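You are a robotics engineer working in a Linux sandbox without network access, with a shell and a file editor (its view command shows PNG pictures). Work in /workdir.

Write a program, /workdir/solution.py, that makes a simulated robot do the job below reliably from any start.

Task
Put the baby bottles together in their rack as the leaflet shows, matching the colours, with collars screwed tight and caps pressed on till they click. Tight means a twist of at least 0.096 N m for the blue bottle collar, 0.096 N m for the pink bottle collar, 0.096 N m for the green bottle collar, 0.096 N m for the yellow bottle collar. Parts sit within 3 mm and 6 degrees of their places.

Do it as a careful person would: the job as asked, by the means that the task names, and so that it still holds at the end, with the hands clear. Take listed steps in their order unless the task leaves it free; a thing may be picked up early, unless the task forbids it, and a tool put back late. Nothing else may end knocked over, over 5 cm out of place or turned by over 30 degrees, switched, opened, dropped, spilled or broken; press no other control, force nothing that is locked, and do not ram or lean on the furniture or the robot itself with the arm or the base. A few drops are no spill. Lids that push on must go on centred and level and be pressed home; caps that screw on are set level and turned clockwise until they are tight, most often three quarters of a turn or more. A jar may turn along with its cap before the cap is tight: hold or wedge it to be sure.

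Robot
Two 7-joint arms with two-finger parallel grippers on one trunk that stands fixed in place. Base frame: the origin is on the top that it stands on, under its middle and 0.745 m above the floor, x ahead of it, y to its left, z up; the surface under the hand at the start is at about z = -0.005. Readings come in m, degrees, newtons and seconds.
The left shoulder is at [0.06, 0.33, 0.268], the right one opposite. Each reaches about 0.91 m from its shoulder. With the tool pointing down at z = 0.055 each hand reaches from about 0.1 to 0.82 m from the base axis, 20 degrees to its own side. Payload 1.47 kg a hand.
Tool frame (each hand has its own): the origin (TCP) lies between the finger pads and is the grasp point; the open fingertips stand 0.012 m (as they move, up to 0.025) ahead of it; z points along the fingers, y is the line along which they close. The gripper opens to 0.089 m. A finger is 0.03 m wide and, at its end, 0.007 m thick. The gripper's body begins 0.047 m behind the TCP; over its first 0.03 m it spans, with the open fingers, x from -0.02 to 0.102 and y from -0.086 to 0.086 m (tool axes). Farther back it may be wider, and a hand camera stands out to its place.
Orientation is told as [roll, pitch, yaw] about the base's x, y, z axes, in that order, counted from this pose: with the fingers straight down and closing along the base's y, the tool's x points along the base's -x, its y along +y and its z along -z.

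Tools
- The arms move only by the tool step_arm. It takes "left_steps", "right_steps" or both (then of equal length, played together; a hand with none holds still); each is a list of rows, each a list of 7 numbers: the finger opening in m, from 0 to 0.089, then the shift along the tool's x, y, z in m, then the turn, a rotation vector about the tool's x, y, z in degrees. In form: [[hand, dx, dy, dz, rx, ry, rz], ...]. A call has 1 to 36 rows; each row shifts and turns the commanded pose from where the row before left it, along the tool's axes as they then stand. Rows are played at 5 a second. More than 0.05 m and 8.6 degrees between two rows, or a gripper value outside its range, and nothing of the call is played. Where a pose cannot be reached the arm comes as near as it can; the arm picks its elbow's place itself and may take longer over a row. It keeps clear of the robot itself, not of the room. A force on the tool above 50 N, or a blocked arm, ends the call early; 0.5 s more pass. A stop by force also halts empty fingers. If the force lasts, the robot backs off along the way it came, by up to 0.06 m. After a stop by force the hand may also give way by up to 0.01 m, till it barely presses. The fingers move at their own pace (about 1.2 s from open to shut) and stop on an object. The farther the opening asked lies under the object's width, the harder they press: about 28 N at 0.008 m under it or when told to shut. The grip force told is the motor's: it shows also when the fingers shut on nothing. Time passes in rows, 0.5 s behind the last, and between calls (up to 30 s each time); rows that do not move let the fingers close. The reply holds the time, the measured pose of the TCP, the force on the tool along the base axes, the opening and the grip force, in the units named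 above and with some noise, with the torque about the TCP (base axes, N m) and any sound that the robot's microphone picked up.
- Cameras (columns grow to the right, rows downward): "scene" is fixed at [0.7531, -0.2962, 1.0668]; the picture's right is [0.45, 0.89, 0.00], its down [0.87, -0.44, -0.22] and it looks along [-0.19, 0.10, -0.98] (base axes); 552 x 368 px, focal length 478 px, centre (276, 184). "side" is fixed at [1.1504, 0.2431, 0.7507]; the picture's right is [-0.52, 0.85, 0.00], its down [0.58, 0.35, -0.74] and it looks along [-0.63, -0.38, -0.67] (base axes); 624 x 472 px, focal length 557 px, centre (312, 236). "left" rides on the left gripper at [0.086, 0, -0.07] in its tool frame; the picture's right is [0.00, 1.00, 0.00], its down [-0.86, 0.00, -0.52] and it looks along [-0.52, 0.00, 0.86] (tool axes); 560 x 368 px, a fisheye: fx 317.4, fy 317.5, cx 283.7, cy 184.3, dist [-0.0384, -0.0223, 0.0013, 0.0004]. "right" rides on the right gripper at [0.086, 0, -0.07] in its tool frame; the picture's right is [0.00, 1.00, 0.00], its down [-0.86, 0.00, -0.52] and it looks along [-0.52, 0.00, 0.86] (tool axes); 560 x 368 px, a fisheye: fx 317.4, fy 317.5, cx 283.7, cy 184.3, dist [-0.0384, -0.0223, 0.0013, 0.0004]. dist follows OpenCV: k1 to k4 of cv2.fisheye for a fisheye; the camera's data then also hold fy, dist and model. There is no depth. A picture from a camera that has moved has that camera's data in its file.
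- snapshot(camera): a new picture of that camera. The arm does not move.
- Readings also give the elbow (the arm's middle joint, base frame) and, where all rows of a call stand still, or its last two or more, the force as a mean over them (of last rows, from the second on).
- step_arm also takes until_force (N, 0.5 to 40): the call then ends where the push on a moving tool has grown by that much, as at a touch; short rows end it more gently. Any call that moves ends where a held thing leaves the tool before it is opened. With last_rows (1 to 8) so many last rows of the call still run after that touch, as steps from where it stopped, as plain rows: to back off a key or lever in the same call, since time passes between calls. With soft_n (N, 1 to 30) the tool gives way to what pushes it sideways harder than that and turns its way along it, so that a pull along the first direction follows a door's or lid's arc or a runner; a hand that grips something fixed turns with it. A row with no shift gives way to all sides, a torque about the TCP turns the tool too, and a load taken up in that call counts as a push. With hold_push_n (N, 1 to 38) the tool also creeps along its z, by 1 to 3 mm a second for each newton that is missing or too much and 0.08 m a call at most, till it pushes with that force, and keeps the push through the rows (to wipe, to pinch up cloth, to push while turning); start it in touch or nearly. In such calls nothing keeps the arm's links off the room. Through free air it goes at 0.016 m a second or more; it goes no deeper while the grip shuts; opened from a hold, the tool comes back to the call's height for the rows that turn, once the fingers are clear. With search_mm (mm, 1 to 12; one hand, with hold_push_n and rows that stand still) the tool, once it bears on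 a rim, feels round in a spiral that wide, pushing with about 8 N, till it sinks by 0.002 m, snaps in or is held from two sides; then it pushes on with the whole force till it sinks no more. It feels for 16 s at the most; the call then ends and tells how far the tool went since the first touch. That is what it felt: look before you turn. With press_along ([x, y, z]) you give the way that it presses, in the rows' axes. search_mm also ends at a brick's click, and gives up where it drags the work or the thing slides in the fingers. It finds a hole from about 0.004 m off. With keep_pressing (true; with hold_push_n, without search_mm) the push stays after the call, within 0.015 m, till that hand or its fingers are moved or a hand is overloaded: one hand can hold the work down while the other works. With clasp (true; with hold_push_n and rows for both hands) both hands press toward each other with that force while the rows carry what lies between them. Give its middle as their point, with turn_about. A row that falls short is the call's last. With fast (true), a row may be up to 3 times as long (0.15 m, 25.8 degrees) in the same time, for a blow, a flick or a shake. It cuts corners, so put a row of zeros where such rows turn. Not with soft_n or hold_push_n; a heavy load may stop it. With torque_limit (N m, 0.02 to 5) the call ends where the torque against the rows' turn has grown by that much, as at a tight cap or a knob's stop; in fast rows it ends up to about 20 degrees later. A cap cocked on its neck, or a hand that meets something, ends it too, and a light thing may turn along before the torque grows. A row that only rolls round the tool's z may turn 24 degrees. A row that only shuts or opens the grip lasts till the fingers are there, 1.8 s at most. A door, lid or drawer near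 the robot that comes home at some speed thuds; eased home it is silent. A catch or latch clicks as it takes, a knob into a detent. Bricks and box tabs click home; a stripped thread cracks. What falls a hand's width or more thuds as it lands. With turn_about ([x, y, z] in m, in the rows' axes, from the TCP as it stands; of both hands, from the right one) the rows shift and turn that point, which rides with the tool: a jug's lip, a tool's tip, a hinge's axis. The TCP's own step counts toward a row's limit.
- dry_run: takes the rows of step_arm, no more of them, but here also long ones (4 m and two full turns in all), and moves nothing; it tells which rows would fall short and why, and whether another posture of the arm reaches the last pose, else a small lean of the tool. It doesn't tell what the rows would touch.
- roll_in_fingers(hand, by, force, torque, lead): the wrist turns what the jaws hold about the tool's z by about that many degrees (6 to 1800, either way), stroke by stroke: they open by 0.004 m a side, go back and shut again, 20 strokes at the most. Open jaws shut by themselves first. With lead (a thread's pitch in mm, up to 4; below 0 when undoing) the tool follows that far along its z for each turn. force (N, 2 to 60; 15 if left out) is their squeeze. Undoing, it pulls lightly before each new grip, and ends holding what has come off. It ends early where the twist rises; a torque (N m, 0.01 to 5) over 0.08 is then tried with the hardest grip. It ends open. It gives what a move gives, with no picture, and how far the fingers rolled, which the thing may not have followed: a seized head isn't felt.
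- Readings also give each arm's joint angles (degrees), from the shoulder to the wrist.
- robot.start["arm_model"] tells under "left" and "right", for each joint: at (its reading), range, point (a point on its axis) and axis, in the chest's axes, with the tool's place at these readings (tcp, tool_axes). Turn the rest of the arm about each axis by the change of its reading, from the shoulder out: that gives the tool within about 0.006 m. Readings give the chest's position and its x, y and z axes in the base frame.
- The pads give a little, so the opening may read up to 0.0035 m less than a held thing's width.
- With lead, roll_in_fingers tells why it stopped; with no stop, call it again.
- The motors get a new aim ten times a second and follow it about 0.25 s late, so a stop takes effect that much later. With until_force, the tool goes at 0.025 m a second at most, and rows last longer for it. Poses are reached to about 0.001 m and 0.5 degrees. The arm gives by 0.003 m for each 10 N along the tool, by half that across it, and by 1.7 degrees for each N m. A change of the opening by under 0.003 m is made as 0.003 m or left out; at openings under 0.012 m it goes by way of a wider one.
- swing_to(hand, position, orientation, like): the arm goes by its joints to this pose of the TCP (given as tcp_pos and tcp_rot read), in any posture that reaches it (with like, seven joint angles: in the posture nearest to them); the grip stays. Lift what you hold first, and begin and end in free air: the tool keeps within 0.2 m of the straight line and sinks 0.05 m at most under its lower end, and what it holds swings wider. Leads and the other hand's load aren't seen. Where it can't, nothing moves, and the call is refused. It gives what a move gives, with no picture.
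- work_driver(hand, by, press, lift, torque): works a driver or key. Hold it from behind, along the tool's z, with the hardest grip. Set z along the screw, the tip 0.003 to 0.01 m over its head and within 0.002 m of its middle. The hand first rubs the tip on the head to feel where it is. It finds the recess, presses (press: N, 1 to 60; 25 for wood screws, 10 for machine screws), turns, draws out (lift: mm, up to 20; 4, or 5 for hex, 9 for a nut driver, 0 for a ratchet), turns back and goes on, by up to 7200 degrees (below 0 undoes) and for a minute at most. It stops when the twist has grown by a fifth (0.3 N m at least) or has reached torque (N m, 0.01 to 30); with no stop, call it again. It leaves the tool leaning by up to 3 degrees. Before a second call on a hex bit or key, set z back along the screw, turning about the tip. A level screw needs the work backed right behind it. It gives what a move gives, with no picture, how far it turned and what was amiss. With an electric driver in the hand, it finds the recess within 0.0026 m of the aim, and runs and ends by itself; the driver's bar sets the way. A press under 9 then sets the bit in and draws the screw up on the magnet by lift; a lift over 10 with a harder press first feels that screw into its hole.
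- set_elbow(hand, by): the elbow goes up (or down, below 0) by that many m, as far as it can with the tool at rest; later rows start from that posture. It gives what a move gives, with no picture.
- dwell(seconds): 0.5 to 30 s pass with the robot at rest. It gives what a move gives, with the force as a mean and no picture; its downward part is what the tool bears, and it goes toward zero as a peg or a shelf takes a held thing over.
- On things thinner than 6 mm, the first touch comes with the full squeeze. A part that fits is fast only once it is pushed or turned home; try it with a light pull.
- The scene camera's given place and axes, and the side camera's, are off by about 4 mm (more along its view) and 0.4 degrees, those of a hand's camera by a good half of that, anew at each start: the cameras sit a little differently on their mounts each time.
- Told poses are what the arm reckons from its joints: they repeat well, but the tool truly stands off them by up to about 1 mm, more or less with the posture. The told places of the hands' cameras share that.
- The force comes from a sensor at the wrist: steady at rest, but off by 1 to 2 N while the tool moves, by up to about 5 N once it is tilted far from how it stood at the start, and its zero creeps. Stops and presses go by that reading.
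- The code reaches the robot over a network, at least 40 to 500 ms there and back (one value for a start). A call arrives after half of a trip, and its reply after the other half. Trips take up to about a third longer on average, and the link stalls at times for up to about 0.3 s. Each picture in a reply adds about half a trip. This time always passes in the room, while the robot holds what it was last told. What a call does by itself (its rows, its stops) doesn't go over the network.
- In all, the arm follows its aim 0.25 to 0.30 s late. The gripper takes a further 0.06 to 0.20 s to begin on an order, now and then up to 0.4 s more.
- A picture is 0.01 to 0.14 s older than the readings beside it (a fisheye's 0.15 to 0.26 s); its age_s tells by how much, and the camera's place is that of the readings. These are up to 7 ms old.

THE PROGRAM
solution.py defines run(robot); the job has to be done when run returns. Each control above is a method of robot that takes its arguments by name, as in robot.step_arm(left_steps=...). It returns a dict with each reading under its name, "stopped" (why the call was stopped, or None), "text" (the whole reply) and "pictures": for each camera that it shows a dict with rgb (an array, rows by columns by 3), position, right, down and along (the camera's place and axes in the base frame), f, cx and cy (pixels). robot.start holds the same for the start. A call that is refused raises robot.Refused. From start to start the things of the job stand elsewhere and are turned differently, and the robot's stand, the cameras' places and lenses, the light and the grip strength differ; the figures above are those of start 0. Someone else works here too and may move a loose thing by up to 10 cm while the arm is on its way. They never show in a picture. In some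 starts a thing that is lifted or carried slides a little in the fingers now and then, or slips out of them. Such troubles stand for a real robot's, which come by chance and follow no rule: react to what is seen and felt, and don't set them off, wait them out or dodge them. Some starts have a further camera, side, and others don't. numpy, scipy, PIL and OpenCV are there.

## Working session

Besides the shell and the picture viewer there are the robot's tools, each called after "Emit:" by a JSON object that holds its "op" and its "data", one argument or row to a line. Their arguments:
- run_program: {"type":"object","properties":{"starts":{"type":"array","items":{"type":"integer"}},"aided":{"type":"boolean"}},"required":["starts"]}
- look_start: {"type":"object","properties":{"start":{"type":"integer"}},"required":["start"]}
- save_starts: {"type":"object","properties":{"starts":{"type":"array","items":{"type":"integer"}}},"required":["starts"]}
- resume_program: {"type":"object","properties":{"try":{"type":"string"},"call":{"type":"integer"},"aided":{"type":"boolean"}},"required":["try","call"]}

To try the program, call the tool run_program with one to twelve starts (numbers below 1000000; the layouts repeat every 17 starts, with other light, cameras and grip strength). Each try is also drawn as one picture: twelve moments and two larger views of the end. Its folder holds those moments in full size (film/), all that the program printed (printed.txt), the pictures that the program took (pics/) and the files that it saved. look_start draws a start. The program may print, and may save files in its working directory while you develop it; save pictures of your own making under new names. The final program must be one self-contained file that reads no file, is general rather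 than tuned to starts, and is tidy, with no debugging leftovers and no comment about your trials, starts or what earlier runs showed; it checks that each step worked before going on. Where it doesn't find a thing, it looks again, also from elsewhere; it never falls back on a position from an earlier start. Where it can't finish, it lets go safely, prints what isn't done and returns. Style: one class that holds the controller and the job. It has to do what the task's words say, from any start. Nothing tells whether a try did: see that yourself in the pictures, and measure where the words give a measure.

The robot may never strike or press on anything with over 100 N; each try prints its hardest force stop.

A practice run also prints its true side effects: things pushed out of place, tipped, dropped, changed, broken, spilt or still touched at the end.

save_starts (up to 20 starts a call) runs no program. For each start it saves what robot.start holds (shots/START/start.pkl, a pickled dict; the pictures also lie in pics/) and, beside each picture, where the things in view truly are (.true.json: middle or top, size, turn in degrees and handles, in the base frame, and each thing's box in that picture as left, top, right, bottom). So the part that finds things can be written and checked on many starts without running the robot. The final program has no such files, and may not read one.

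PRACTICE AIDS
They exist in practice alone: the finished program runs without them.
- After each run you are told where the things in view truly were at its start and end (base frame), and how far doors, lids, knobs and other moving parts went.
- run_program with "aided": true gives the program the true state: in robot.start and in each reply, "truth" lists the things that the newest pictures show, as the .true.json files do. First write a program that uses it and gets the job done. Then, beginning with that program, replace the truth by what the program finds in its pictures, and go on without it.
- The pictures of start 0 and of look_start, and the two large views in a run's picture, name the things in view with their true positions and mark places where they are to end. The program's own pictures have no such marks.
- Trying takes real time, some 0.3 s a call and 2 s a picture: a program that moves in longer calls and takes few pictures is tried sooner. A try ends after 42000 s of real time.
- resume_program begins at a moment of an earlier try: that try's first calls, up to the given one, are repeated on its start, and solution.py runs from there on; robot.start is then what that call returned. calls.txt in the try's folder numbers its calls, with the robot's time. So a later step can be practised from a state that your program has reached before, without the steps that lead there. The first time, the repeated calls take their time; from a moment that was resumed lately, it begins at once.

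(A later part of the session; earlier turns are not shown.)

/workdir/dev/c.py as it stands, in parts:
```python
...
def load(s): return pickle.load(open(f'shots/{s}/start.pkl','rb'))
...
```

```bash
cd /workdir/dev; cat lib0.py; echo -------; tail -80 ../solution.py
```

```text
import numpy as np, cv2, time, pickle, os
from scipy.spatial.transform import Rotation as Rot
R0=np.diag([-1.,1,-1])
def Rz(a): return Rot.from_euler('z',a,degrees=True).as_matrix()
def Ry(a): return Rot.from_euler('y',a,degrees=True).as_matrix()
def Rx(a): return Rot.from_euler('x',a,degrees=True).as_matrix()
def down(yaw,pitch=0): return Rz(yaw)@R0@Ry(pitch)
class B:
    def __init__(s,robot):
        s.r=robot; s.last=robot.start; s.model=robot.start.get('arm_model'); s.w={h:(0.089 if s.last[h+'_gripper_force']<5 else max(0,s.last[h+'_width']-0.008)) for h in ('left','right')}; s.shots=[]; s.cmd={}; s.T=robot.start.get('truth')
    def pose(s,h):
        return np.array(s.last[h+'_tcp_pos']),Rot.from_euler('xyz',s.last[h+'_tcp_rot'],degrees=True).as_matrix()@R0
    def show(s,h,tag=''):
        L=s.last
        extra=[l for l in L['text'].split('\n') if not l.startswith(('left_','right_','chest','time','stops so','stopped in','left joints a','right joints a'))]
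        print(tag,'t',L['time'],h,L[h+'_tcp_pos'],L[h+'_tcp_rot'],'F',L[h+'_contact_force'],'T',L[h+'_torque'],'w',L[h+'_width'],L[h+'_gripper_force'],L[h+'_joint angles'],L['stopped'],extra)
    def rows(s,h,rows,tag='',**k):
        s.last=s.r.step_arm(**{h+'_steps':[[float(x) for x in r] for r in rows]},**k); s.show(h,tag); return s.last
    def go(s,h,p,R=None,step=0.04,tag='go',**k):
        p0,Ra=s.cmd.get(h) or s.pose(h); p=np.array(p,float); R=Ra if R is None else R
        rv=Rot.from_matrix(Ra.T@R).as_rotvec(degrees=True)
        n=int(max(1,np.ceil(np.linalg.norm(p-p0)/step),np.ceil(np.linalg.norm(rv)/8.4)))
        rows=[];Rc=Ra
        for i in range(n):
            rows.append([s.w[h],*(Rc.T@(p-p0)/n),*(rv/n)]); Rc=Rc@Rot.from_rotvec(rv/n,degrees=True).as_matrix()
        for i in range(0,n,36):
            s.rows(h,rows[i:i+36],tag+str(np.round(p,4)),**k)
            if s.last['stopped']: break
        s.cmd[h]=None if s.last['stopped'] or 'hold_push_n' in k else (p,R)
        return s.last
    def grip(s,h,w):
        s.w[h]=w; return s.rows(h,[[w,0,0,0,0,0,0]],'grip')
    def snap(s,c,tag=''):
        r=s.r.snapshot(camera=c); p=dict(r['pictures'][c]); p['cam']=c;p['tag']=tag
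        p['read']={k:v for k,v in s.last.items() if k not in('pictures','text')}
        s.shots.append(p); s.T=p['truth']=r.get('truth'); return p
    def things(s):
        T=s.T
        return T['things'] if isinstance(T,dict) else T
    def find(s,name,near=None):
        L=[t for t in s.things() if t['name']==name]
        if near is not None: L.sort(key=lambda t:np.linalg.norm(np.array(t['centre'][:2])-near[:2]))
        return L[0] if L else None
    def save(s,n='shots.pkl'): pickle.dump(s.shots,open(n,'wb'))
    def fk(s,h,q):
        m=s.model[h]; R=np.eye(3); t=np.zeros(3); P=[];A=[]
        for i in range(7):
            a=np.array(m['axis'][i]);a/=np.linalg.norm(a);p=np.array(m['point'][i])
            P.append(R@p+t);A.append(R@a)
            Q=Rot.from_rotvec(a*np.radians(q[i]-m['at'][i])).as_matrix()
            t=t+R@(p-Q@p);R=R@Q
        ch=np.array(s.last['chest position'])
        return R@np.array(m['tcp'])+t+ch,R@np.array(m['tool_axes']).T,np.array(P)+ch,np.array(A)
    def ik(s,h,p,R):
        sg=-1 if h=='left' else 1
        az=np.degrees(np.arctan2(p[1]+sg*0.33,p[0]-0.06))
        q=np.array([sg*az,10,0,100,0,70,0.])
        for it in range(60):
            x,Q,P,A=s.fk(h,q); e=np.r_[p-x,0.3*Rot.from_matrix(R@Q.T).as_rotvec()]
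            J=np.vstack([np.cross(A,x-P).T,0.3*A.T]);J[:,2]=0
            d=J.T@np.linalg.solve(J@J.T+1e-4*np.eye(6),e); d*=min(1,0.4/abs(d).max()) if abs(d).max()>0 else 1
            q+=np.degrees(d)
        return q
    def swing(s,h,p,R):
        p=np.array(p,float);q=s.ik(h,p,R)
        s.last=s.r.swing_to(hand=h,position=p.tolist(),orientation=Rot.from_matrix(R@R0).as_euler('xyz',degrees=True).tolist(),like=q.tolist()); s.show(h,'swing'+str(np.round(q))); s.cmd[h]=(p,R)

Z=lambda p,z:np.array([p[0],p[1],z])
def tr(b,n,near=None):
    t=b.find(n,near); print('TRUTH',t and (n,t['centre'],t['yaw'],t['tilt'],t['foot_top_z'],{k:v for k,v in t.items() if k not in('name','centre','yaw','tilt','foot_top_z','size')}))
-------
class B:
    def __init__(s,robot):
        s.r=robot; s.last=robot.start; s.model=robot.start.get('arm_model'); s.w={h:(0.089 if s.last[h+'_gripper_force']<5 else max(0,s.last[h+'_width']-0.008)) for h in ('left','right')}; s.shots=[]; s.cmd={}; s.T=robot.start.get('truth')
    def pose(s,h):
        return np.array(s.last[h+'_tcp_pos']),Rot.from_euler('xyz',s.last[h+'_tcp_rot'],degrees=True).as_matrix()@R0
    def show(s,h,tag=''):
        L=s.last
        extra=[l for l in L['text'].split('\n') if not l.startswith(('left_','right_','chest','time','stops so','stopped in','left joints a','right joints a'))]
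        print(file=LOG,*(tag,'t',L['time'],h,L[h+'_tcp_pos'],L[h+'_tcp_rot'],'F',L[h+'_contact_force'],'T',L[h+'_torque'],'w',L[h+'_width'],L[h+'_gripper_force'],L[h+'_joint angles'],L['stopped'],extra))
    def rows(s,h,rows,tag='',**k):
        s.last=s.r.step_arm(**{h+'_steps':[[float(x) for x in r] for r in rows]},**k); s.show(h,tag); return s.last
    def go(s,h,p,R=None,step=0.04,tag='go',**k):
        p0,Ra=s.cmd.get(h) or s.pose(h); p=np.array(p,float); R=Ra if R is None else R
        rv=Rot.from_matrix(Ra.T@R).as_rotvec(degrees=True)
        n=int(max(1,np.ceil(np.linalg.norm(p-p0)/step),np.ceil(np.linalg.norm(rv)/8.4)))
        rows=[];Rc=Ra
        for i in range(n):
            rows.append([s.w[h],*(Rc.T@(p-p0)/n),*(rv/n)]); Rc=Rc@Rot.from_rotvec(rv/n,degrees=True).as_matrix()
        for i in range(0,n,36):
            s.rows(h,rows[i:i+36],tag+str(np.round(p,4)),**k)
            if s.last['stopped']: break
        s.cmd[h]=None if s.last['stopped'] or 'hold_push_n' in k else (p,R)
        return s.last
    def grip(s,h,w):
        s.w[h]=w; return s.rows(h,[[w,0,0,0,0,0,0]],'grip')
    def snap(s,c,tag=''):
        r=s.r.snapshot(camera=c); p=dict(r['pictures'][c]); p['cam']=c;p['tag']=tag
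        p['read']={k:v for k,v in s.last.items() if k not in('pictures','text')}
        s.shots.append(p); s.T=p['truth']=r.get('truth'); return p
    def things(s):
        T=s.T
        return T['things'] if isinstance(T,dict) else T
    def find(s,name,near=None):
        L=[t for t in s.things() if t['name']==name]
        if near is not None: L.sort(key=lambda t:np.linalg.norm(np.array(t['centre'][:2])-near[:2]))
        return L[0] if L else None
    def save(s,n='shots.pkl'): pickle.dump(s.shots,open(n,'wb'))
    def fk(s,h,q):
        m=s.model[h]; R=np.eye(3); t=np.zeros(3); P=[];A=[]
        for i in range(7):
            a=np.array(m['axis'][i]);a/=np.linalg.norm(a);p=np.array(m['point'][i])
            P.append(R@p+t);A.append(R@a)
            Q=Rot.from_rotvec(a*np.radians(q[i]-m['at'][i])).as_matrix()
            t=t+R@(p-Q@p);R=R@Q
        ch=np.array(s.last['chest position'])
        return R@np.array(m['tcp'])+t+ch,R@np.array(m['tool_axes']).T,np.array(P)+ch,np.array(A)
    def ik(s,h,p,R):
        sg=-1 if h=='left' else 1
        az=np.degrees(np.arctan2(p[1]+sg*0.33,p[0]-0.06))
        q=np.array([sg*az,10,0,100,0,70,0.])
        for it in range(60):
            x,Q,P,A=s.fk(h,q); e=np.r_[p-x,0.3*Rot.from_matrix(R@Q.T).as_rotvec()]
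            J=np.vstack([np.cross(A,x-P).T,0.3*A.T]);J[:,2]=0
            d=J.T@np.linalg.solve(J@J.T+1e-4*np.eye(6),e); d*=min(1,0.4/abs(d).max()) if abs(d).max()>0 else 1
            q+=np.degrees(d)
        return q
    def swing(s,h,p,R):
        p=np.array(p,float);q=s.ik(h,p,R)
        s.last=s.r.swing_to(hand=h,position=p.tolist(),orientation=Rot.from_matrix(R@R0).as_euler('xyz',degrees=True).tolist(),like=q.tolist()); s.show(h,'swing'+str(np.round(q))); s.cmd[h]=(p,R)


def tr(b,n,near=None):
    t=b.find(n,near); print('TRUTH',t and (n,t['centre'],t['yaw'],t['tilt'],t['foot_top_z'],{k:v for k,v in t.items() if k not in('name','centre','yaw','tilt','foot_top_z','size')}))
LOG=open('log.txt','w')
def toolpose(p):
    h=p['cam'];r=p['read']; return np.array(r[h+'_tcp_pos']),Rotation.from_euler('xyz',r[h+'_tcp_rot'],degrees=True).as_matrix()@TOOL_DOWN
def run(robot):
    b=B(robot)
    def look(h,c,yaw,pitch,tag):
        R=down(yaw,pitch); b.swing(h,np.array(c)-R@CAMERA_IN_TOOL,R); b.last=robot.dwell(seconds=0.5); b.show(h,'dwell'); return b.snap(h,tag)
    b.swing('left',[0.38,0.55,0.33],down(200)); b.swing('right',[0.38,-0.55,0.33],down(160))
    p=look('left',[0.44,0.08,0.42],180,31,'survey'); v=make_view(p,'left',0); hidden(v,p); c=coarse([v]); O=np.array([c[1],c[2],0]);R=turn(Z*c[3]);a=c[3]
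    for h,s in (('left',1),('right',-1)):
        for x,y in ((-0.12,0.3),(0.14,0.3),(0.14,0.1),(-0.1,0.1)):
            look(h,O+R@[x,s*y,0.40],180+a,31,'survey')
        look(h,O+R@[0.0,s*0.2,0.25],a+180+s*80,-10,'rack')
        look(h,O+R@[0.1,s*0.03,0.26],a+180,0,'rack')
        look(h,O+R@[0.0,-s*0.14,0.26],a+180-s*100,0,'rack')
        b.swing(h,[0.38,s*0.55,0.33],down(180+s*20))
    b.save(); LOG.close()
```

View /workdir/dev/m_side0.png

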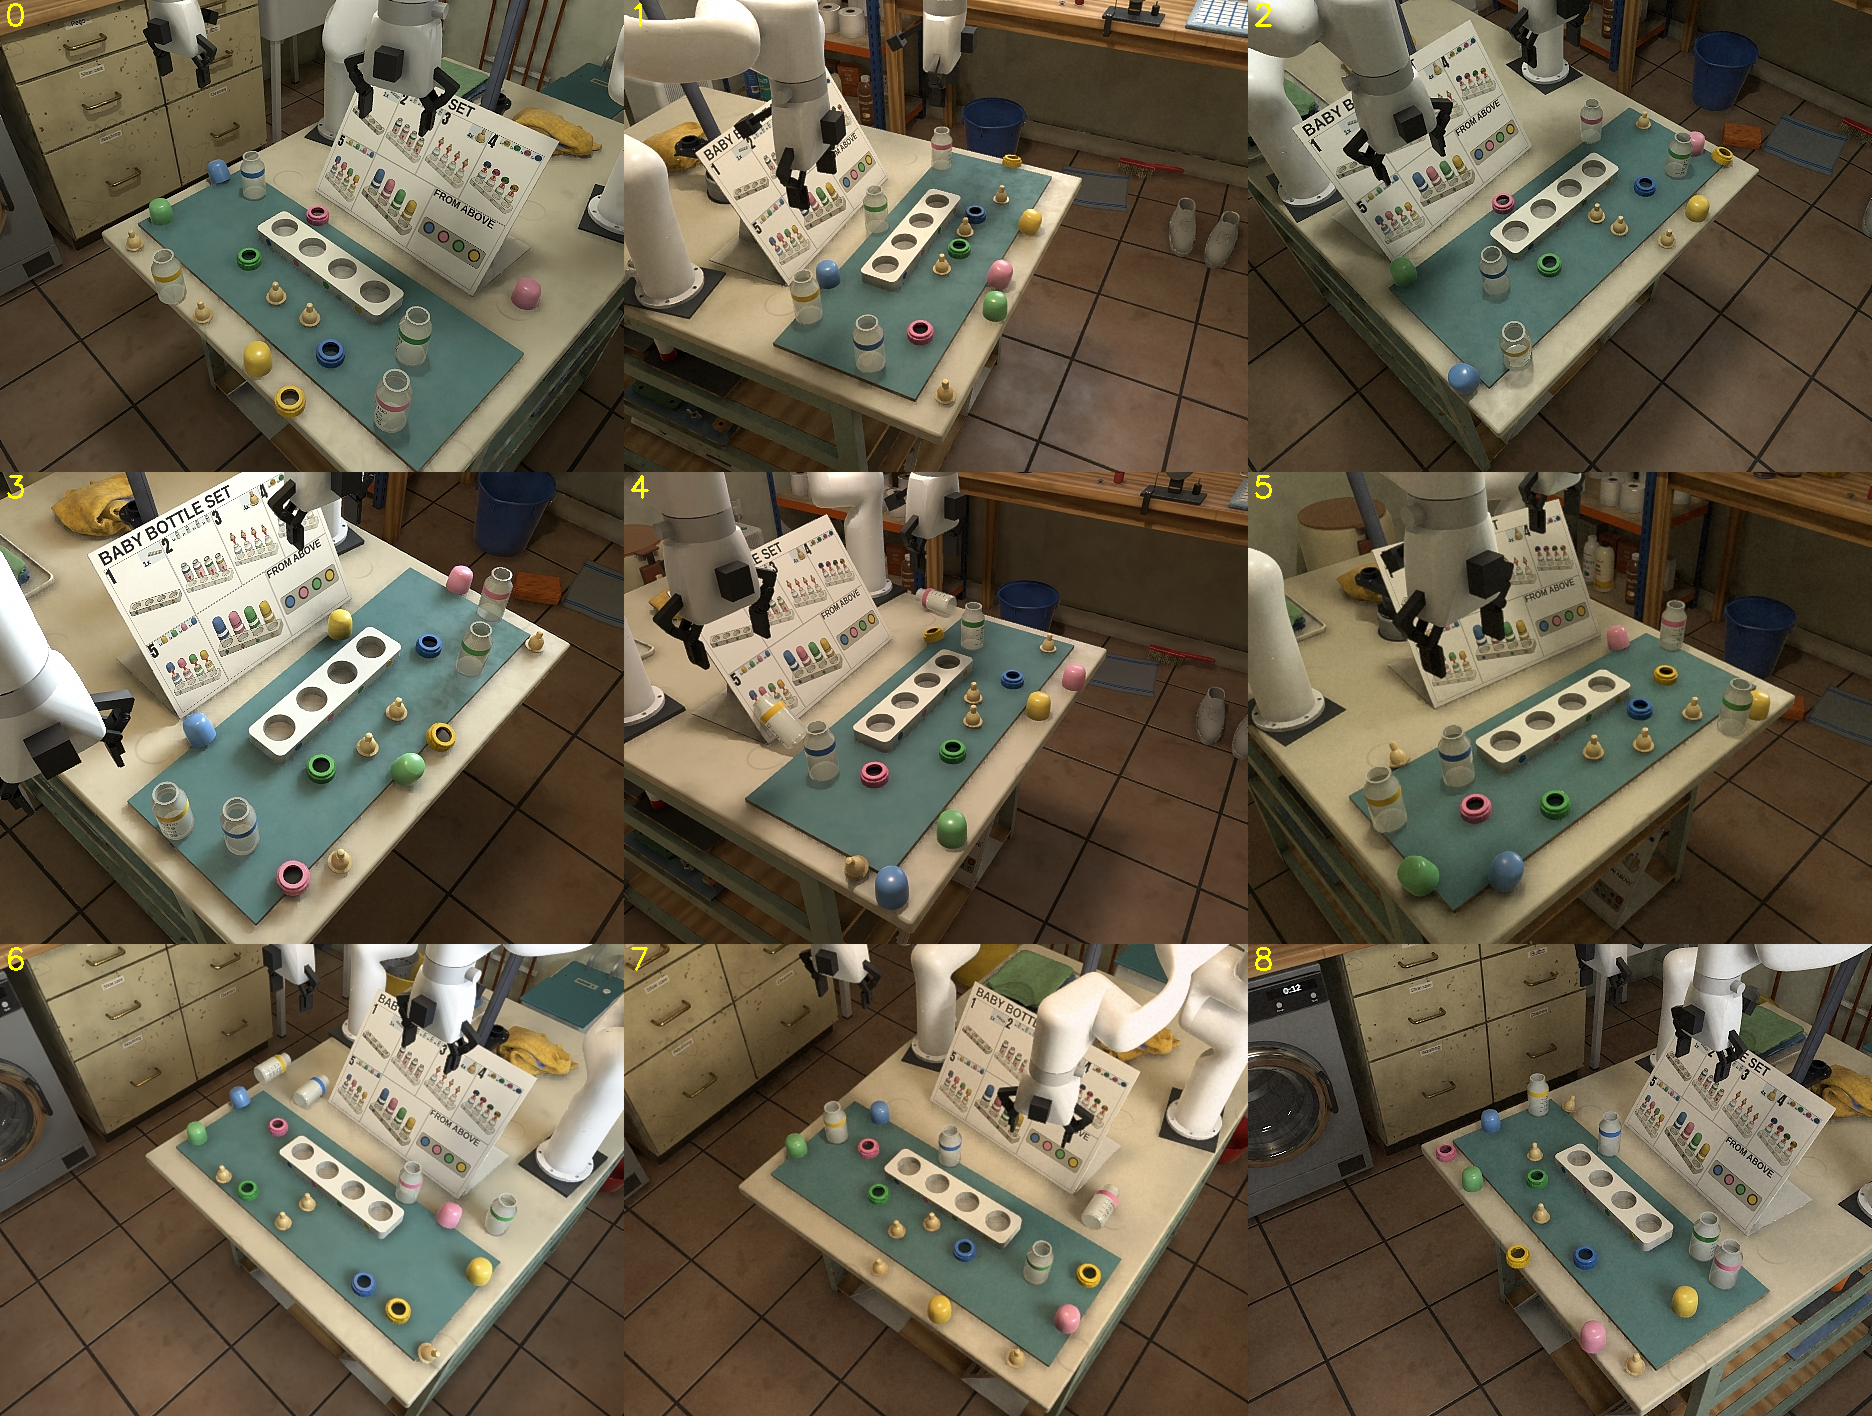

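View /workdir/dev/m_side1.png

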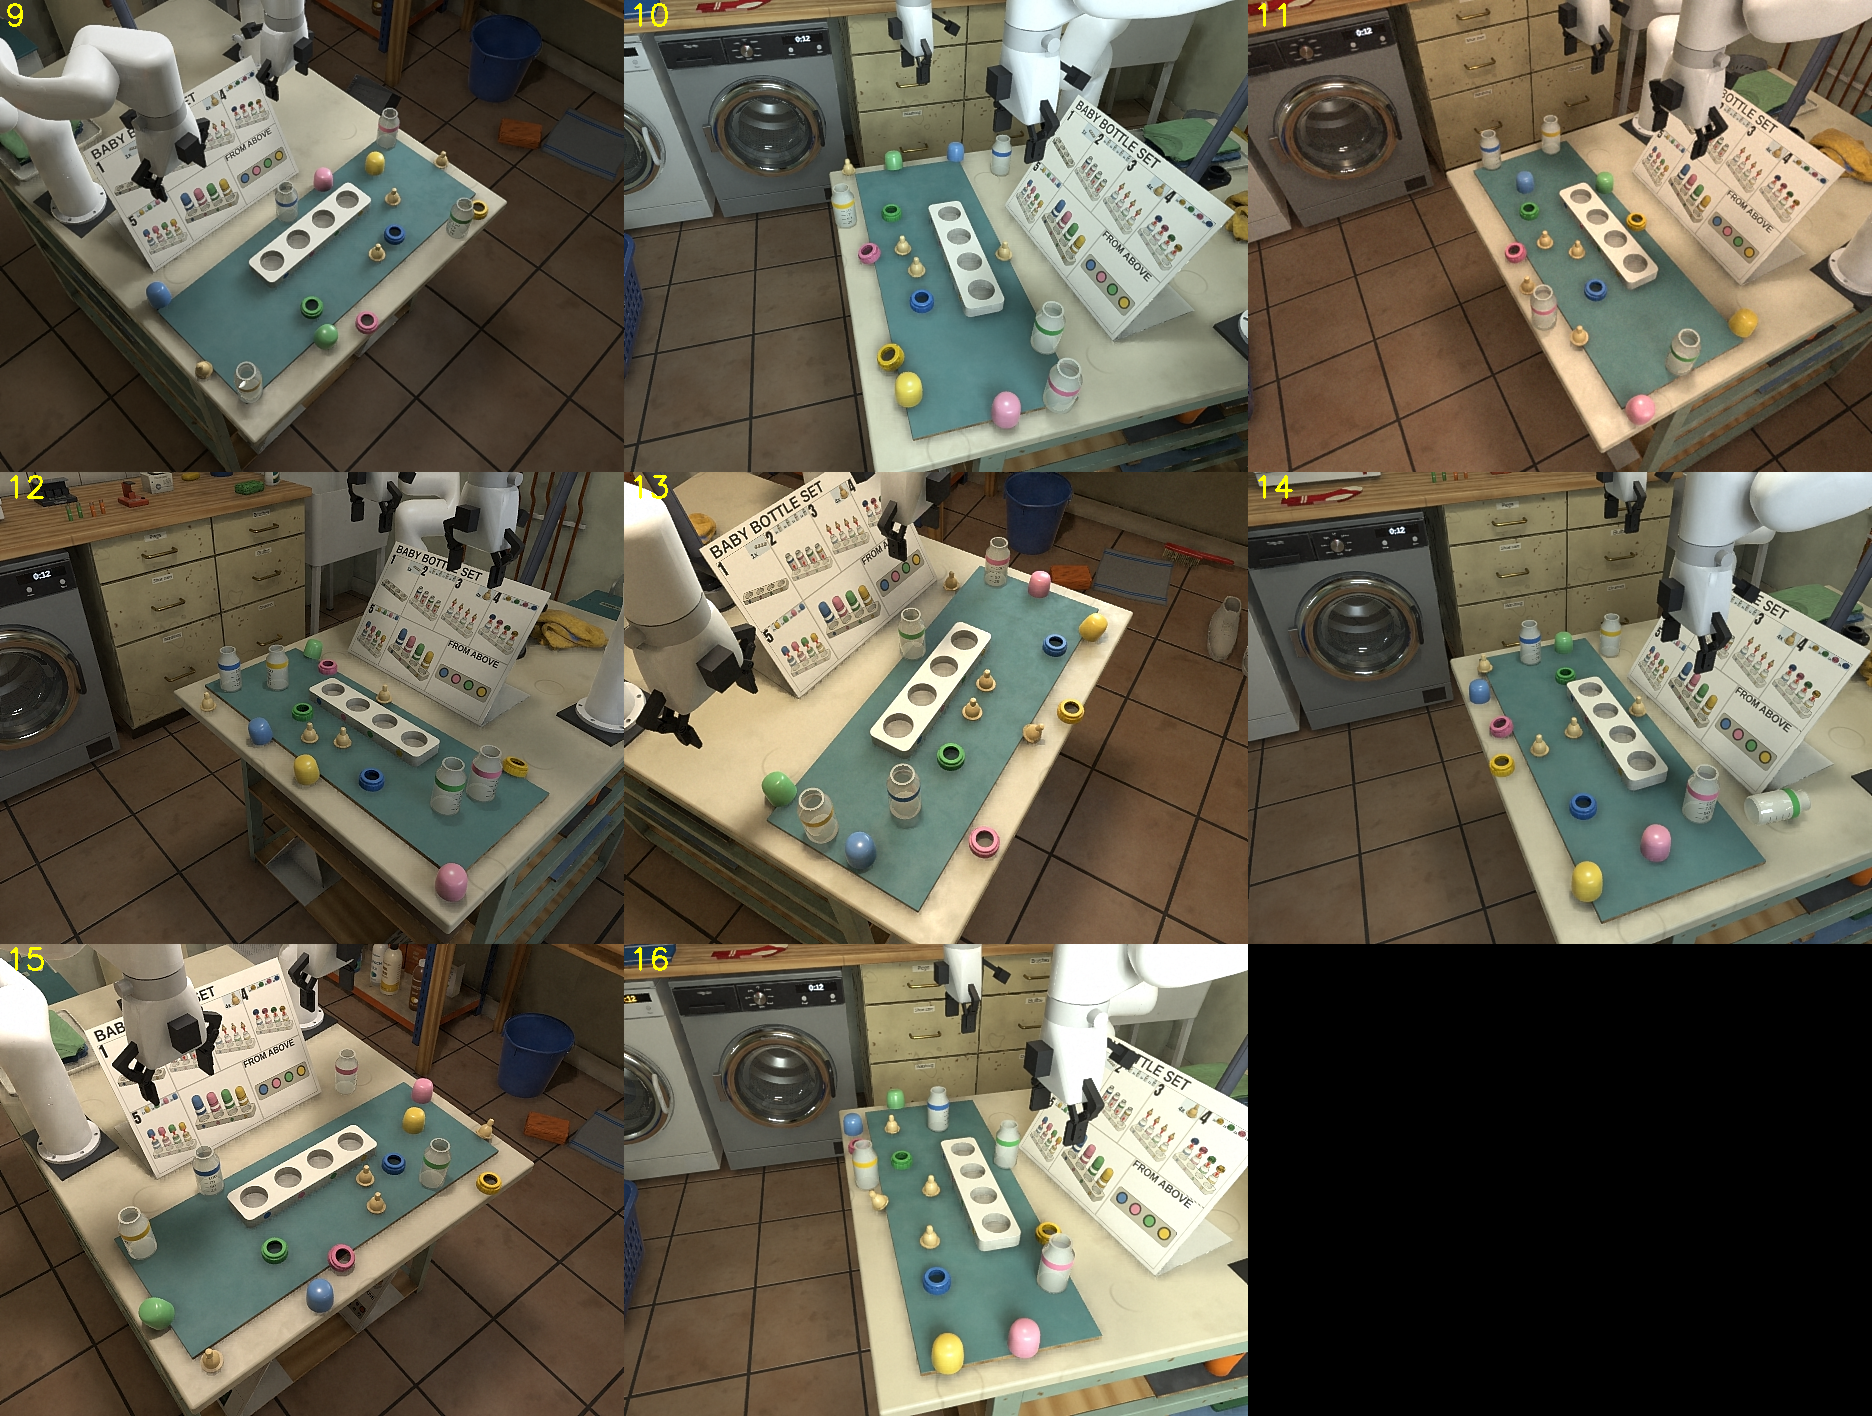

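```bash
cd /workdir; cat dev/t_leaf.py; ls runs; python - <<'E'
import pickle,json
s=pickle.load(open('shots/0/start.pkl','rb'))
print(s.keys()); print(json.dumps(s['arm_model']))
print({k:v for k,v in s['pictures']['left'].items() if k!='rgb'})
print({k:v for k,v in s['pictures']['scene'].items() if k!='rgb'})
import glob
f=glob.glob('shots/0/pics/*scene*.true.json')[0]
T=json.load(open(f))
T=T['things'] if isinstance(T,dict) else T
for t in T: print({k:v for k,v in t.items() if k not in('box',)})
E
```

```text
exec(open('dev/ld.py').read())
from scipy.optimize import minimize
sys.path.insert(0,'dev');import cam0
ims=[]
for st in range(9):
    V,R,T=prep(f'runs/014_start{st}');rack=R['left'];table=rack.place[2]-RACK_HEIGHT-MAT_THICKNESS
    def plane(x,s,u):
        A=rack.axes@turn(Z*x[1]);o=to_base(rack,X*x[0]/100);o[2]=table
        g=grid(s,u);return (o+g[:,:1]*(A@[-np.cos(np.radians(x[2])),0,np.sin(np.radians(x[2]))])+g[:,1:]*A[:,1]).reshape(len(s),len(u),3)
    W=[v for v in V if v.tag=='rack']
    def cost(x,b):
        P=plane(x,np.arange(0.02,0.14,0.003),np.arange(-.13,.13,0.003));I=[];F=[]
        for v in W: u=project(v,P);i=sample(v.rgb[...,2],u);f=cv2.erode(sample(v.free,u),np.ones((5,5)));I.append((cv2.GaussianBlur(i,(0,0),b)-cv2.GaussianBlur(i*f,(0,0),8)/(cv2.GaussianBlur(f,(0,0),8)+1e-3))*f)
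        I=np.array(I);return -((I.sum(0)**2).sum()/(I**2).sum())
    x=min(([d,0,a] for d in range(-26,-12,2) for a in (40,50,60,70)),key=lambda x:cost(x,2))
    for b in (2,0.7): r=minimize(cost,x,(b,),method='Nelder-Mead',options=dict(xatol=.03,fatol=1e-3,initial_simplex=np.vstack([x,x+np.diag([1,3,3.])])));x=r.x
    xs,ys=np.arange(.2,.9,.002),np.arange(-.6,.6,.002)
    teal=seen_from_above(V,[np.float32(v.rgb@np.float32([-2,1,1])>0) for v in V],xs,ys,table+.009)>.5
    n,l,s,_=cv2.connectedComponentsWithStats(teal.astype(np.uint8));pts=to_local(rack,grid(xs,ys,[0])[(l==1+s[1:,4].argmax()).ravel()])
    print(st,x,round(r.fun,2),'mat',np.round(np.hstack(cv2.minAreaRect(np.float32(pts[:,:2]))),3))
    if st in (0,4,6):
        P=plane(x,np.arange(0.35,-0.02,-0.001),np.arange(-.28,.28,0.001))
        c=cam0.Cam(pickle.load(open(f'shots/{st}/start.pkl','rb'))['pictures']['side'])
        for im in (sum(sample(v.rgb*v.free[...,None],project(v,P)) for v in W)/(sum(sample(v.free,project(v,P)) for v in W)[...,None]+.01),sample(c.rgb,c.proj(P))):
            im=im[:,:,::-1].astype(np.uint8).copy()
            for i in range(0,371,50):
                for j in range(30,560,50): cv2.circle(im,(j,i),2,(0,0,255),-1)
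            ims.append(im)
mont(ims[::2]+ims[1::2],3,1)
002_start4
003_start0
004_start0
005_start0
006_start0
007_start0
008_start0
009_start0
010_start0
011_start0
012_start0
013_start0
013_start4
013_start6
014_start0
014_start1
014_start2
014_start3
014_start4
014_start5
014_start6
014_start7
014_start8
dict_keys(['stopped', 'text', 'time', 'left_tcp_pos', 'left_tcp_rot', 'left_contact_force', 'left_torque', 'left_width', 'left_gripper_force', 'left_joint angles', 'left_elbow', 'right_tcp_pos', 'right_tcp_rot', 'right_contact_force', 'right_torque', 'right_width', 'right_gripper_force', 'right_joint angles', 'right_elbow', 'chest position', 'chest axes', 'pictures', 'arm_model'])
{"left": {"at": [29.44, 12.71, 14.54, 85.33, -3.2, 82.35, -135.95], "range": [[-175.0, 175.0], [-116.0, 118.0], [-175.0, 175.0], [-3.0, 181.0], [-175.0, 175.0], [-95.0, 178.0], [-175.0, 175.0]], "point": [[0.06, 0.33, 0.0], [0.06, 0.33, 0.0], [0.1161, 0.2983, 0.2859], [0.1528, 0.2625, 0.2747], [0.4072, 0.0224, 0.3059], [0.4072, 0.0224, 0.3059], [0.4618, -0.0305, 0.2089]], "axis": [[0.0, 0.0, -1.0], [0.4915, 0.8709, 0.0], [-0.1916, 0.1081, -0.9755], [0.689, 0.7226, -0.0552], [-0.7122, 0.6893, 0.1328], [0.6955, 0.7186, 0.0001], [-0.0003, 0.0001, 1.0]], "slides": [false, false, false, false, false, false, false], "tcp": [0.4618, -0.0305, 0.0591], "tool_axes": [[-1.0, 0.0003, -0.0003], [0.0003, 1.0, -0.0001], [0.0003, -0.0001, -1.0]]}, "right": {"at": [-64.58, -20.38, 34.37, 129.66, 12.19, 68.03, 143.35], "range": [[-175.0, 175.0], [-116.0, 118.0], [-175.0, 175.0], [-3.0, 181.0], [-175.0, 175.0], [-95.0, 178.0], [-175.0, 175.0]], "point": [[0.06, -0.33, 0.0], [0.06, -0.33, 0.0], [0.0162, -0.2378, 0.2747], [0.0604, -0.2618, 0.2898], [0.3478, -0.4547, 0.2308], [0.3478, -0.4547, 0.2308], [0.4086, -0.4999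, 0.1336]], "axis": [[0.0, 0.0, 1.0], [0.9032, 0.4292, 0.0], [-0.1495, 0.3146, 0.9374], [0.5183, 0.8323, -0.1966], [0.7436, -0.5522, -0.377], [0.5958, 0.8031, -0.001], [-0.0031, 0.001, -1.0]], "slides": [false, false, false, false, false, false, false], "tcp": [0.4081, -0.4998, -0.0162], "tool_axes": [[-1.0, -0.0014, 0.0031], [-0.0014, 1.0, 0.001], [-0.0031, 0.001, -1.0]]}}
{'position': array([ 0.3763, -0.0304,  0.3974]), 'right': array([1.2e-03, 1.0e+00, 9.0e-04]), 'down': array([ 0.8561, -0.0015,  0.5168]), 'along': array([ 5.168e-01,  2.000e-04, -8.561e-01]), 'f': 317.4, 'cx': 283.7, 'cy': 184.3, 'fy': 317.5, 'dist': array([-0.0384, -0.0223,  0.0013,  0.0004]), 'model': 'fisheye', 'age_s': 0.201}
{'position': array([ 0.7531, -0.2962,  1.0668]), 'right': array([0.4531, 0.8915, 0.    ]), 'down': array([ 0.8699, -0.4421, -0.2186]), 'along': array([-0.1949,  0.099 , -0.9758]), 'f': 477.9, 'cx': 276.0, 'cy': 184.0, 'age_s': 0.063}
{'name': 'blue baby bottle', 'centre': [0.398, -0.36, 0.054], 'size': [0.05, 0.05, 0.099], 'yaw': -20.0, 'tilt': 0, 'foot_top_z': [0.004, 0.103]}
{'name': 'bottle teat', 'centre': [0.649, -0.471, 0.016], 'size': [0.036, 0.035, 0.042], 'yaw': -109.0, 'tilt': 0, 'foot_top_z': [-0.005, 0.037]}
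{'name': 'pink baby bottle', 'centre': [0.729, 0.12, 0.054], 'size': [0.05, 0.05, 0.099], 'yaw': 67.0, 'tilt': 0, 'foot_top_z': [0.004, 0.103]}
{'name': 'bottle teat', 'centre': [0.624, -0.151, 0.025], 'size': [0.036, 0.035, 0.042], 'yaw': -141.0, 'tilt': 0, 'foot_top_z': [0.004, 0.046]}
{'name': 'green baby bottle', 'centre': [0.61, 0.101, 0.054], 'size': [0.05, 0.05, 0.099], 'yaw': 37.0, 'tilt': 0, 'foot_top_z': [0.004, 0.103]}
{'name': 'bottle teat', 'centre': [0.634, -0.075, 0.025], 'size': [0.036, 0.035, 0.042], 'yaw': -163.0, 'tilt': 0, 'foot_top_z': [0.004, 0.046]}
{'name': 'yellow baby bottle', 'centre': [0.707, -0.321, 0.045], 'size': [0.05, 0.05, 0.099], 'yaw': -22.0, 'tilt': 0, 'foot_top_z': [-0.005, 0.094]}
{'name': 'bottle teat', 'centre': [0.718, -0.241, 0.016], 'size': [0.036, 0.035, 0.042], 'yaw': 175.0, 'tilt': 0, 'foot_top_z': [-0.005, 0.037]}
{'name': 'blue bottle collar', 'centre': [0.679, -0.008, 0.014], 'size': [0.047, 0.047, 0.019], 'yaw': 168.0, 'tilt': 0, 'foot_top_z': [0.004, 0.023]}
{'name': 'blue bottle cap', 'centre': [0.391, -0.465, 0.023], 'size': [0.046, 0.046, 0.042], 'yaw': -25.0, 'tilt': 22, 'foot_top_z': [-0.006, 0.053]}
{'name': 'pink bottle collar', 'centre': [0.398, -0.201, 0.014], 'size': [0.047, 0.047, 0.019], 'yaw': -152.0, 'tilt': 0, 'foot_top_z': [0.004, 0.023]}
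{'name': 'pink bottle cap', 'centre': [0.389, 0.225, 0.016], 'size': [0.046, 0.046, 0.042], 'yaw': 108.0, 'tilt': 0, 'foot_top_z': [-0.005, 0.037]}
{'name': 'green bottle collar', 'centre': [0.573, -0.246, 0.014], 'size': [0.047, 0.047, 0.019], 'yaw': -99.0, 'tilt': 0, 'foot_top_z': [0.004, 0.023]}
{'name': 'green bottle cap', 'centre': [0.563, -0.476, 0.025], 'size': [0.046, 0.046, 0.042], 'yaw': -19.0, 'tilt': 0, 'foot_top_z': [0.004, 0.046]}
{'name': 'yellow bottle collar', 'centre': [0.781, -0.02, 0.005], 'size': [0.047, 0.047, 0.019], 'yaw': -142.0, 'tilt': 0, 'foot_top_z': [-0.005, 0.014]}
{'name': 'yellow bottle cap', 'centre': [0.749, -0.102, 0.016], 'size': [0.046, 0.046, 0.042], 'yaw': 97.0, 'tilt': 0, 'foot_top_z': [-0.005, 0.037]}
```

```bash
cd /workdir; ls runs/012_start0; for r in 011 012; do echo == $r; cut -c1-230 runs/${r}_start0/printed.txt | sed 's/\[[-0-9., ]*\] None \[\]//' | grep -v "^swing" | head -48; done
```

```text
calls.txt
film
film.png
pics
printed.txt
shots.pkl
solution.py
== 011
grip t 129.6 right [0.5209, -0.0745, 0.1161] [-0.1, -0.2, -64.7] F [0.1, 0.0, 0.0] T [0.01, 0.02, -0.01] w 0.0556 0.1 
 t 130.9 right [0.5207, -0.075, 0.128] [-0.1, -0.2, -64.8] F [0.1, 0.2, -0.2] T [-0.02, 0.02, -0.01] w 0.0556 0.1 
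grip t 132.4 right [0.5208, -0.0749, 0.128] [-0.1, -0.2, -64.7] F [0.3, 0.2, 0.1] T [-0.02, 0.04, -0.01] w 0.0468 28.2 
grip t 133.5 right [0.5208, -0.075, 0.1279] [-0.1, -0.2, -64.7] F [0.1, 0.3, -0.2] T [-0.03, 0.03, -0.01] w 0.0497 0.0 
 t 134.4 right [0.5208, -0.0751, 0.129] [-0.1, -0.2, -64.8] F [0.2, 0.3, -0.1] T [-0.04, 0.04, -0.01] w 0.0497 0.1 
grip t 135.9 right [0.5208, -0.0751, 0.1291] [-0.1, -0.2, -64.8] F [0.2, 0.2, 0.2] T [-0.03, 0.04, -0.01] w 0.0468 28.2 
grip t 137.0 right [0.5208, -0.0752, 0.129] [-0.1, -0.2, -64.8] F [0.2, 0.3, -0.2] T [-0.04, 0.04, -0.01] w 0.0497 0.0 
 t 138.0 right [0.5209, -0.075, 0.1302] [-0.1, -0.2, -64.8] F [0.3, 0.2, 0.0] T [-0.02, 0.05, -0.01] w 0.0497 0.0 
grip t 139.5 right [0.5212, -0.0746, 0.1342] [0.0, -0.3, -64.7] F [-1.0, -0.5, 5.1] T [-0.04, 0.07, 0.0] w 0.0403 26.9 
grip t 141.2 right [0.5211, -0.0747, 0.1342] [-0.1, -0.2, -64.8] F [0.1, 0.1, 0.0] T [-0.01, 0.03, -0.01] w 0.0504 0.0 
 t 142.1 right [0.5199, -0.0747, 0.1322] [-0.1, -0.2, -64.8] F [0.2, 0.4, 0.0] T [-0.05, 0.04, 0.0] w 0.0504 0.0 
grip t 143.6 right [0.5207, -0.0748, 0.1343] [0.0, -0.2, -64.8] F [0.0, 0.1, 3.7] T [-0.04, 0.08, 0.0] w 0.0403 25.7 
grip t 144.8 right [0.5209, -0.0746, 0.1328] [0.0, -0.2, -64.8] F [0.3, 0.3, 0.8] T [-0.04, 0.07, 0.0] w 0.0504 0.4 
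 t 145.9 right [0.5203, -0.0748, 0.1338] [0.0, -0.2, -64.8] F [0.1, 0.3, 0.0] T [-0.04, 0.02, 0.0] w 0.0504 0.1 
grip t 147.4 right [0.5205, -0.0748, 0.1344] [0.0, -0.2, -64.8] F [0.2, 0.3, 1.8] T [-0.06, 0.07, 0.0] w 0.0403 24.8 
grip t 148.9 right [0.5203, -0.0748, 0.1337] [0.0, -0.2, -64.8] F [0.1, 0.2, 0.0] T [-0.03, 0.03, 0.0] w 0.0504 0.1 
 t 149.8 right [0.5203, -0.0748, 0.1347] [0.0, -0.2, -64.8] F [0.2, 0.2, 0.1] T [-0.02, 0.04, 0.0] w 0.0504 0.0 
grip t 151.3 right [0.5204, -0.0748, 0.1348] [0.0, -0.2, -64.8] F [0.2, 0.3, 0.2] T [-0.03, 0.04, 0.0] w 0.0403 25.4 
grip t 152.4 right [0.5204, -0.0748, 0.1348] [0.0, -0.2, -64.8] F [0.1, 0.3, -0.1] T [-0.04, 0.03, 0.0] w 0.0504 0.0 
 t 153.3 right [0.5205, -0.0748, 0.137] [0.0, -0.2, -64.8] F [0.2, 0.4, -0.3] T [-0.05, 0.04, -0.01] w 0.0504 0.0 
grip t 154.8 right [0.5206, -0.0748, 0.137] [0.0, -0.2, -64.8] F [0.2, 0.4, -0.1] T [-0.04, 0.03, 0.0] w 0.0403 24.7 
grip t 156.1 right [0.5206, -0.0748, 0.1369] [-0.1, -0.2, -64.8] F [0.2, 0.2, -0.2] T [-0.03, 0.03, 0.0] w 0.0504 0.1 
 t 157.0 right [0.5208, -0.0747, 0.1379] [0.0, -0.2, -64.8] F [0.1, 0.3, -0.2] T [-0.04, 0.02, -0.01] w 0.0504 0.1 
 t 157.9 right [0.5207, -0.0746, 0.1357] [0.0, -0.2, -64.8] F [0.3, 0.1, -0.1] T [0.0, 0.04, 0.0] w 0.0504 0.0 
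grip t 159.2 right [0.5207, -0.0748, 0.1349] [0.0, -0.2, -64.8] F [0.5, 0.0, 0.1] T [0.02, 0.07, 0.0] w 0.0403 25.0 
8 t 162.1 right [0.5211, -0.0744, 0.1346] [0.0, -0.1, -70.7] F [-0.7, -0.9, 7.9] T [-0.11, 0.18, 0.01] w 0.0403 24.7 
   rel 258.0 27.0 [0.522, -0.074, 0.107]
8 t 163.4 right [0.5213, -0.0744, 0.1347] [0.0, 0.0, -76.8] F [-1.7, -0.9, 8.4] T [-0.07, 0.24, 0.02] w 0.0403 24.7 
   rel 252.0 27.0 [0.522, -0.074, 0.107]
8 t 164.7 right [0.5211, -0.0744, 0.1346] [0.2, 0.0, -82.7] F [-1.3, -0.8, 8.2] T [-0.08, 0.17, 0.03] w 0.0403 25.0 
   rel 247.0 26.0 [0.522, -0.074, 0.107]
8 t 166.0 right [0.5214, -0.074, 0.1346] [0.0, 0.0, -88.8] F [-2.2, -1.1, 8.6] T [-0.08, 0.23, 0.05] w 0.0403 25.1 
   rel 243.0 24.0 [0.522, -0.074, 0.107]
8 t 167.3 right [0.5212, -0.0741, 0.1346] [0.0, -0.2, -94.8] F [-1.1, 0.2, 6.7] T [-0.07, 0.12, 0.09] w 0.0403 25.3 
   rel 239.0 22.0 [0.522, -0.074, 0.107]
8 t 168.6 right [0.5209, -0.0741, 0.1346] [0.1, -0.1, -100.8] F [-2.0, -1.1, 7.1] T [-0.07, 0.14, 0.08] w 0.0403 24.9 
   rel 235.0 20.0 [0.522, -0.074, 0.107]
undo t 171.3 right [0.5226, -0.0727, 0.1341] [0.0, 0.1, -99.9] F [-6.7, -3.2, 24.5] T [-0.1, 0.46, -0.04] w 0.0403 25.1 
   rel 236.0 20.0 [0.523, -0.073, 0.107]
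undo t 172.4 right [0.5226, -0.0727, 0.134] [-0.1, 0.0, -99.1] F [-5.7, -3.1, 23.8] T [-0.08, 0.5, -0.06] w 0.0403 25.7 
   rel 235.0 21.0 [0.523, -0.073, 0.107]
undo t 173.5 right [0.5229, -0.0728, 0.1339] [-0.2, 0.1, -98.3] F [-6.4, -3.3, 25.8] T [-0.11, 0.53, -0.09] w 0.0403 24.4 
   rel 236.0 21.0 [0.523, -0.073, 0.107]
undo t 174.6 right [0.5229, -0.0725, 0.1338] [-0.1, 0.0, -97.0] F [-6.4, -3.4, 25.2] T [-0.14, 0.6, 0.05] w 0.0403 25.2 
   rel 236.0 22.0 [0.523, -0.073, 0.107]
undo t 175.8 right [0.5226, -0.0727, 0.1338] [0.0, 0.0, -96.1] F [-6.2, -2.6, 24.3] T [-0.05, 0.62, -0.1] w 0.0403 25.2 
   rel 236.0 23.0 [0.523, -0.073, 0.107]
undo t 176.9 right [0.523, -0.0729, 0.1338] [-0.2, 0.3, -95.4] F [-6.1, -2.9, 24.4] T [-0.12, 0.55, -0.07] w 0.0403 25.4 
== 012
grip t 230.3 right [0.5234, -0.0723, 0.1337] [0.2, 0.5, 175.3] F [-0.2, 0.4, -0.4] T [-0.05, -0.03, -0.01] w 0.0605 0.0 
go[ 0.5235 -0.0722  0.2   ] t 231.4 right [0.5207, -0.075, 0.1838] [0.0, 0.1, 175.3] F [-0.1, 0.3, -0.6] T [-0.04, -0.01, -0.01] w 0.0605 0.1 
go[ 0.5235 -0.0722  0.2   ] t 232.5 right [0.5208, -0.0752, 0.1843] [-0.2, -0.4, 164.6] F [-0.1, 0.3, -0.5] T [-0.03, -0.01, -0.01] w 0.0605 0.0 
go[0.5488 0.0245 0.12  ] t 234.3 left [0.5484, 0.0246, 0.1201] [0.0, -59.8, -105.2] F [-0.1, 0.3, -0.5] T [-0.09, 0.01, 0.02] w 0.0887 0.0 
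TRUTH ('green bottle collar', [0.524, -0.072, 0.107], 170.0, 0, [0.098, 0.117], {})
go[0.5665 0.0923 0.12  ] t 236.0 left [0.5661, 0.092, 0.1195] [0.1, -59.8, -105.3] F [-0.1, -0.3, -0.7] T [-0.06, 0.01, 0.0] w 0.0887 0.0 
go[ 0.5635 -0.4757  0.2   ] t 239.4 right [0.5588, -0.4794, 0.1827] [-0.1, -0.6, 164.6] F [-0.5, 0.1, -0.9] T [-0.01, -0.04, -0.02] w 0.0605 0.0 
go[ 0.5635 -0.4757  0.1   ] t 240.7 right [0.5586, -0.4791, 0.0831] [0.1, -0.7, 164.7] F [0.1, 0.3, -0.2] T [-0.03, 0.01, -0.01] w 0.0605 0.1 
go[ 0.5635 -0.4757  0.037 ] t 242.1 right [0.5635, -0.4757, 0.0367] [0.1, -0.7, 164.7] F [0.3, 0.4, -0.3] T [-0.06, 0.04, 0.0] w 0.0704 0.0 
grip t 244.1 right [0.5632, -0.4757, 0.0368] [0.1, -0.7, 164.7] F [0.4, 0.4, 0.0] T [-0.04, 0.04, -0.01] w 0.0428 15.0 
TRUTH ('green bottle cap', [0.564, -0.476, 0.025], -19.0, 0, [0.004, 0.046], {})
go[ 0.5635 -0.4757  0.2   ] t 246.1 right [0.5619, -0.4758, 0.1998] [0.1, -0.8, 164.7] F [-0.1, 0.2, -0.3] T [-0.02, -0.01, -0.01] w 0.0428 14.7 
go[ 0.5235 -0.0722  0.2   ] t 249.0 right [0.5221, -0.0723, 0.1998] [-0.1, -0.5, 164.6] F [0.3, 0.3, 0.1] T [-0.05, 0.03, 0.0] w 0.0428 14.8 
TRUTH ('green bottle cap', [0.522, -0.072, 0.189], -19.0, 0, [0.168, 0.21], {})
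go[ 0.5235 -0.0722  0.13  ] t 252.9 right [0.5227, -0.072, 0.1443] [-0.2, -0.4, 164.6] F [0.5, -0.2, 1.1] T [-0.04, 0.0, -0.01] w 0.0461 19.1 [20.4, 16.7, 9.4, 110.2, -2.8, 53.5, 46.3] stopped in row 2 (right hand): the force on t
TRUTH ('green bottle cap', [0.523, -0.072, 0.133], -19.0, 0, [0.112, 0.155], {})
 t 255.0 right [0.5227, -0.0719, 0.1441] [-0.2, -0.4, 164.6] F [0.6, -0.5, 2.7] T [-0.09, 0.0, -0.01] w 0.0461 19.4 
TRUTH ('green bottle cap', [0.523, -0.071, 0.133], -19.0, 0, [0.112, 0.154], {})
 t 256.7 right [0.523, -0.0721, 0.1439] [-0.2, -0.3, 164.6] F [0.0, -0.6, 6.5] T [-0.11, 0.02, -0.01] w 0.0461 19.3 
TRUTH ('green bottle cap', [0.523, -0.072, 0.133], -19.0, 0, [0.112, 0.154], {})
 t 258.4 right [0.5235, -0.0717, 0.1436] [-0.3, -0.2, 164.6] F [-0.7, -1.1, 9.4] T [-0.15, 0.04, -0.01] w 0.0461 19.9 
TRUTH ('green bottle cap', [0.524, -0.071, 0.133], -19.0, 0, [0.112, 0.154], {})
 t 260.1 right [0.5247, -0.0715, 0.1433] [-0.4, -0.2, 164.6] F [-0.8, -1.6, 11.9] T [-0.1, 0.06, -0.01] w 0.0461 20.2 
TRUTH ('green bottle cap', [0.525, -0.071, 0.133], -19.0, 1, [0.111, 0.154], {})
 t 261.8 right [0.5249, -0.0716, 0.1417] [-0.3, -0.2, 164.7] F [-0.9, -2.0, 15.0] T [-0.09, 0.08, 0.0] w 0.0461 27.1 
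TRUTH ('green bottle cap', [0.525, -0.071, 0.133], -19.0, 1, [0.111, 0.154], {})
grip t 264.1 right [0.5245, -0.0716, 0.1422] [-0.3, -0.3, 164.7] F [0.0, 0.2, -0.1] T [-0.02, 0.0, -0.01] w 0.0596 0.0 
TRUTH ('green bottle cap', [0.524, -0.072, 0.133], -18.0, 0, [0.112, 0.154], {})
go[ 0.5235 -0.0722  0.2   ] t 265.1 right [0.5212, -0.0722, 0.1899] [0.0, -0.7, 164.6] F [0.0, 0.5, -0.3] T [-0.06, 0.0, -0.02] w 0.0596 0.1 
grip t 267.4 right [0.5214, -0.0719, 0.1897] [0.0, -0.7, 164.7] F [0.0, 0.2, -0.1] T [-0.02, 0.01, -0.01] w 0.0 22.8 
go[ 0.5235 -0.0722  0.16  ] t 268.9 right [0.5213, -0.0721, 0.1776] [0.0, -0.7, 164.7] F [0.0, 0.1, 0.7] T [-0.02, 0.01, -0.01] w 0.0 22.0 [20.3, 14.4, 9.5, 107.6, -2.2, 58.8, 46.0] stopped in row 1 (right hand): the force on the 
TRUTH ('green bottle cap', [0.524, -0.072, 0.133], -18.0, 0, [0.112, 0.154], {})
 t 270.6 right [0.5229, -0.0714, 0.177] [-0.3, -0.4, 164.6] F [-0.8, -1.0, 10.0] T [-0.01, 0.1, -0.01] w 0.0 22.5 
TRUTH ('green bottle cap', [0.526, -0.071, 0.133], -18.0, 1, [0.111, 0.154], {})
 t 272.4 right [0.5237, -0.0712, 0.1765] [-0.4, -0.2, 164.6] F [-2.2, -0.9, 15.4] T [0.05, 0.1, 0.01] w 0.0 22.0 
TRUTH ('green bottle cap', [0.527, -0.071, 0.132], -18.0, 2, [0.111, 0.154], {})
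 t 274.1 right [0.5245, -0.071, 0.1763] [-0.6, -0.3, 164.7] F [-2.7, -1.8, 20.2] T [0.0, 0.26, 0.02] w 0.0 21.9 [20.2, 14.6, 9.5, 107.6, -2.1, 57.8, 45.8] None ['heard: snap']
TRUTH ('green bottle cap', [0.527, -0.071, 0.132], -18.0, 2, [0.11, 0.154], {})
 t 275.8 right [0.5253, -0.0708, 0.1761] [-0.7, -0.3, 164.7] F [-3.5, -2.2, 25.6] T [0.0, 0.36, 0.02] w 0.0 21.8 
TRUTH ('green bottle cap', [0.528, -0.07, 0.132], -18.0, 2, [0.11, 0.154], {})
 t 277.6 right [0.5264, -0.0701, 0.1762] [-0.8, -0.2, 164.6] F [-4.3, -3.2, 30.1] T [-0.02, 0.43, -0.01] w 0.0 21.1 
TRUTH ('green bottle cap', [0.529, -0.07, 0.132], -18.0, 2, [0.11, 0.154], {})
 t 279.2 right [0.5273, -0.0693, 0.1763] [-1.1, -0.1, 164.6] F [-5.8, -4.4, 38.5] T [0.01, 0.55, -0.04] w 0.0 21.8 
TRUTH ('green bottle cap', [0.53, -0.069, 0.132], -18.0, 3, [0.11, 0.154], {})
go[ 0.5235 -0.0722  0.22  ] t 280.4 right [0.517, -0.0753, 0.1926] [-0.1, -0.3, 164.6] F [0.0, 0.0, -0.4] T [0.0, 0.0, -0.01] w 0.0 22.5 
grip t 282.5 right [0.5175, -0.0751, 0.1936] [-0.2, -0.7, 164.5] F [0.0, 0.0, -0.1] T [0.01, 0.01, -0.01] w 0.0805 0.0 
TRUTH ('green bottle cap', [0.526, -0.072, 0.132], -19.0, 0, [0.111, 0.153], {})
```

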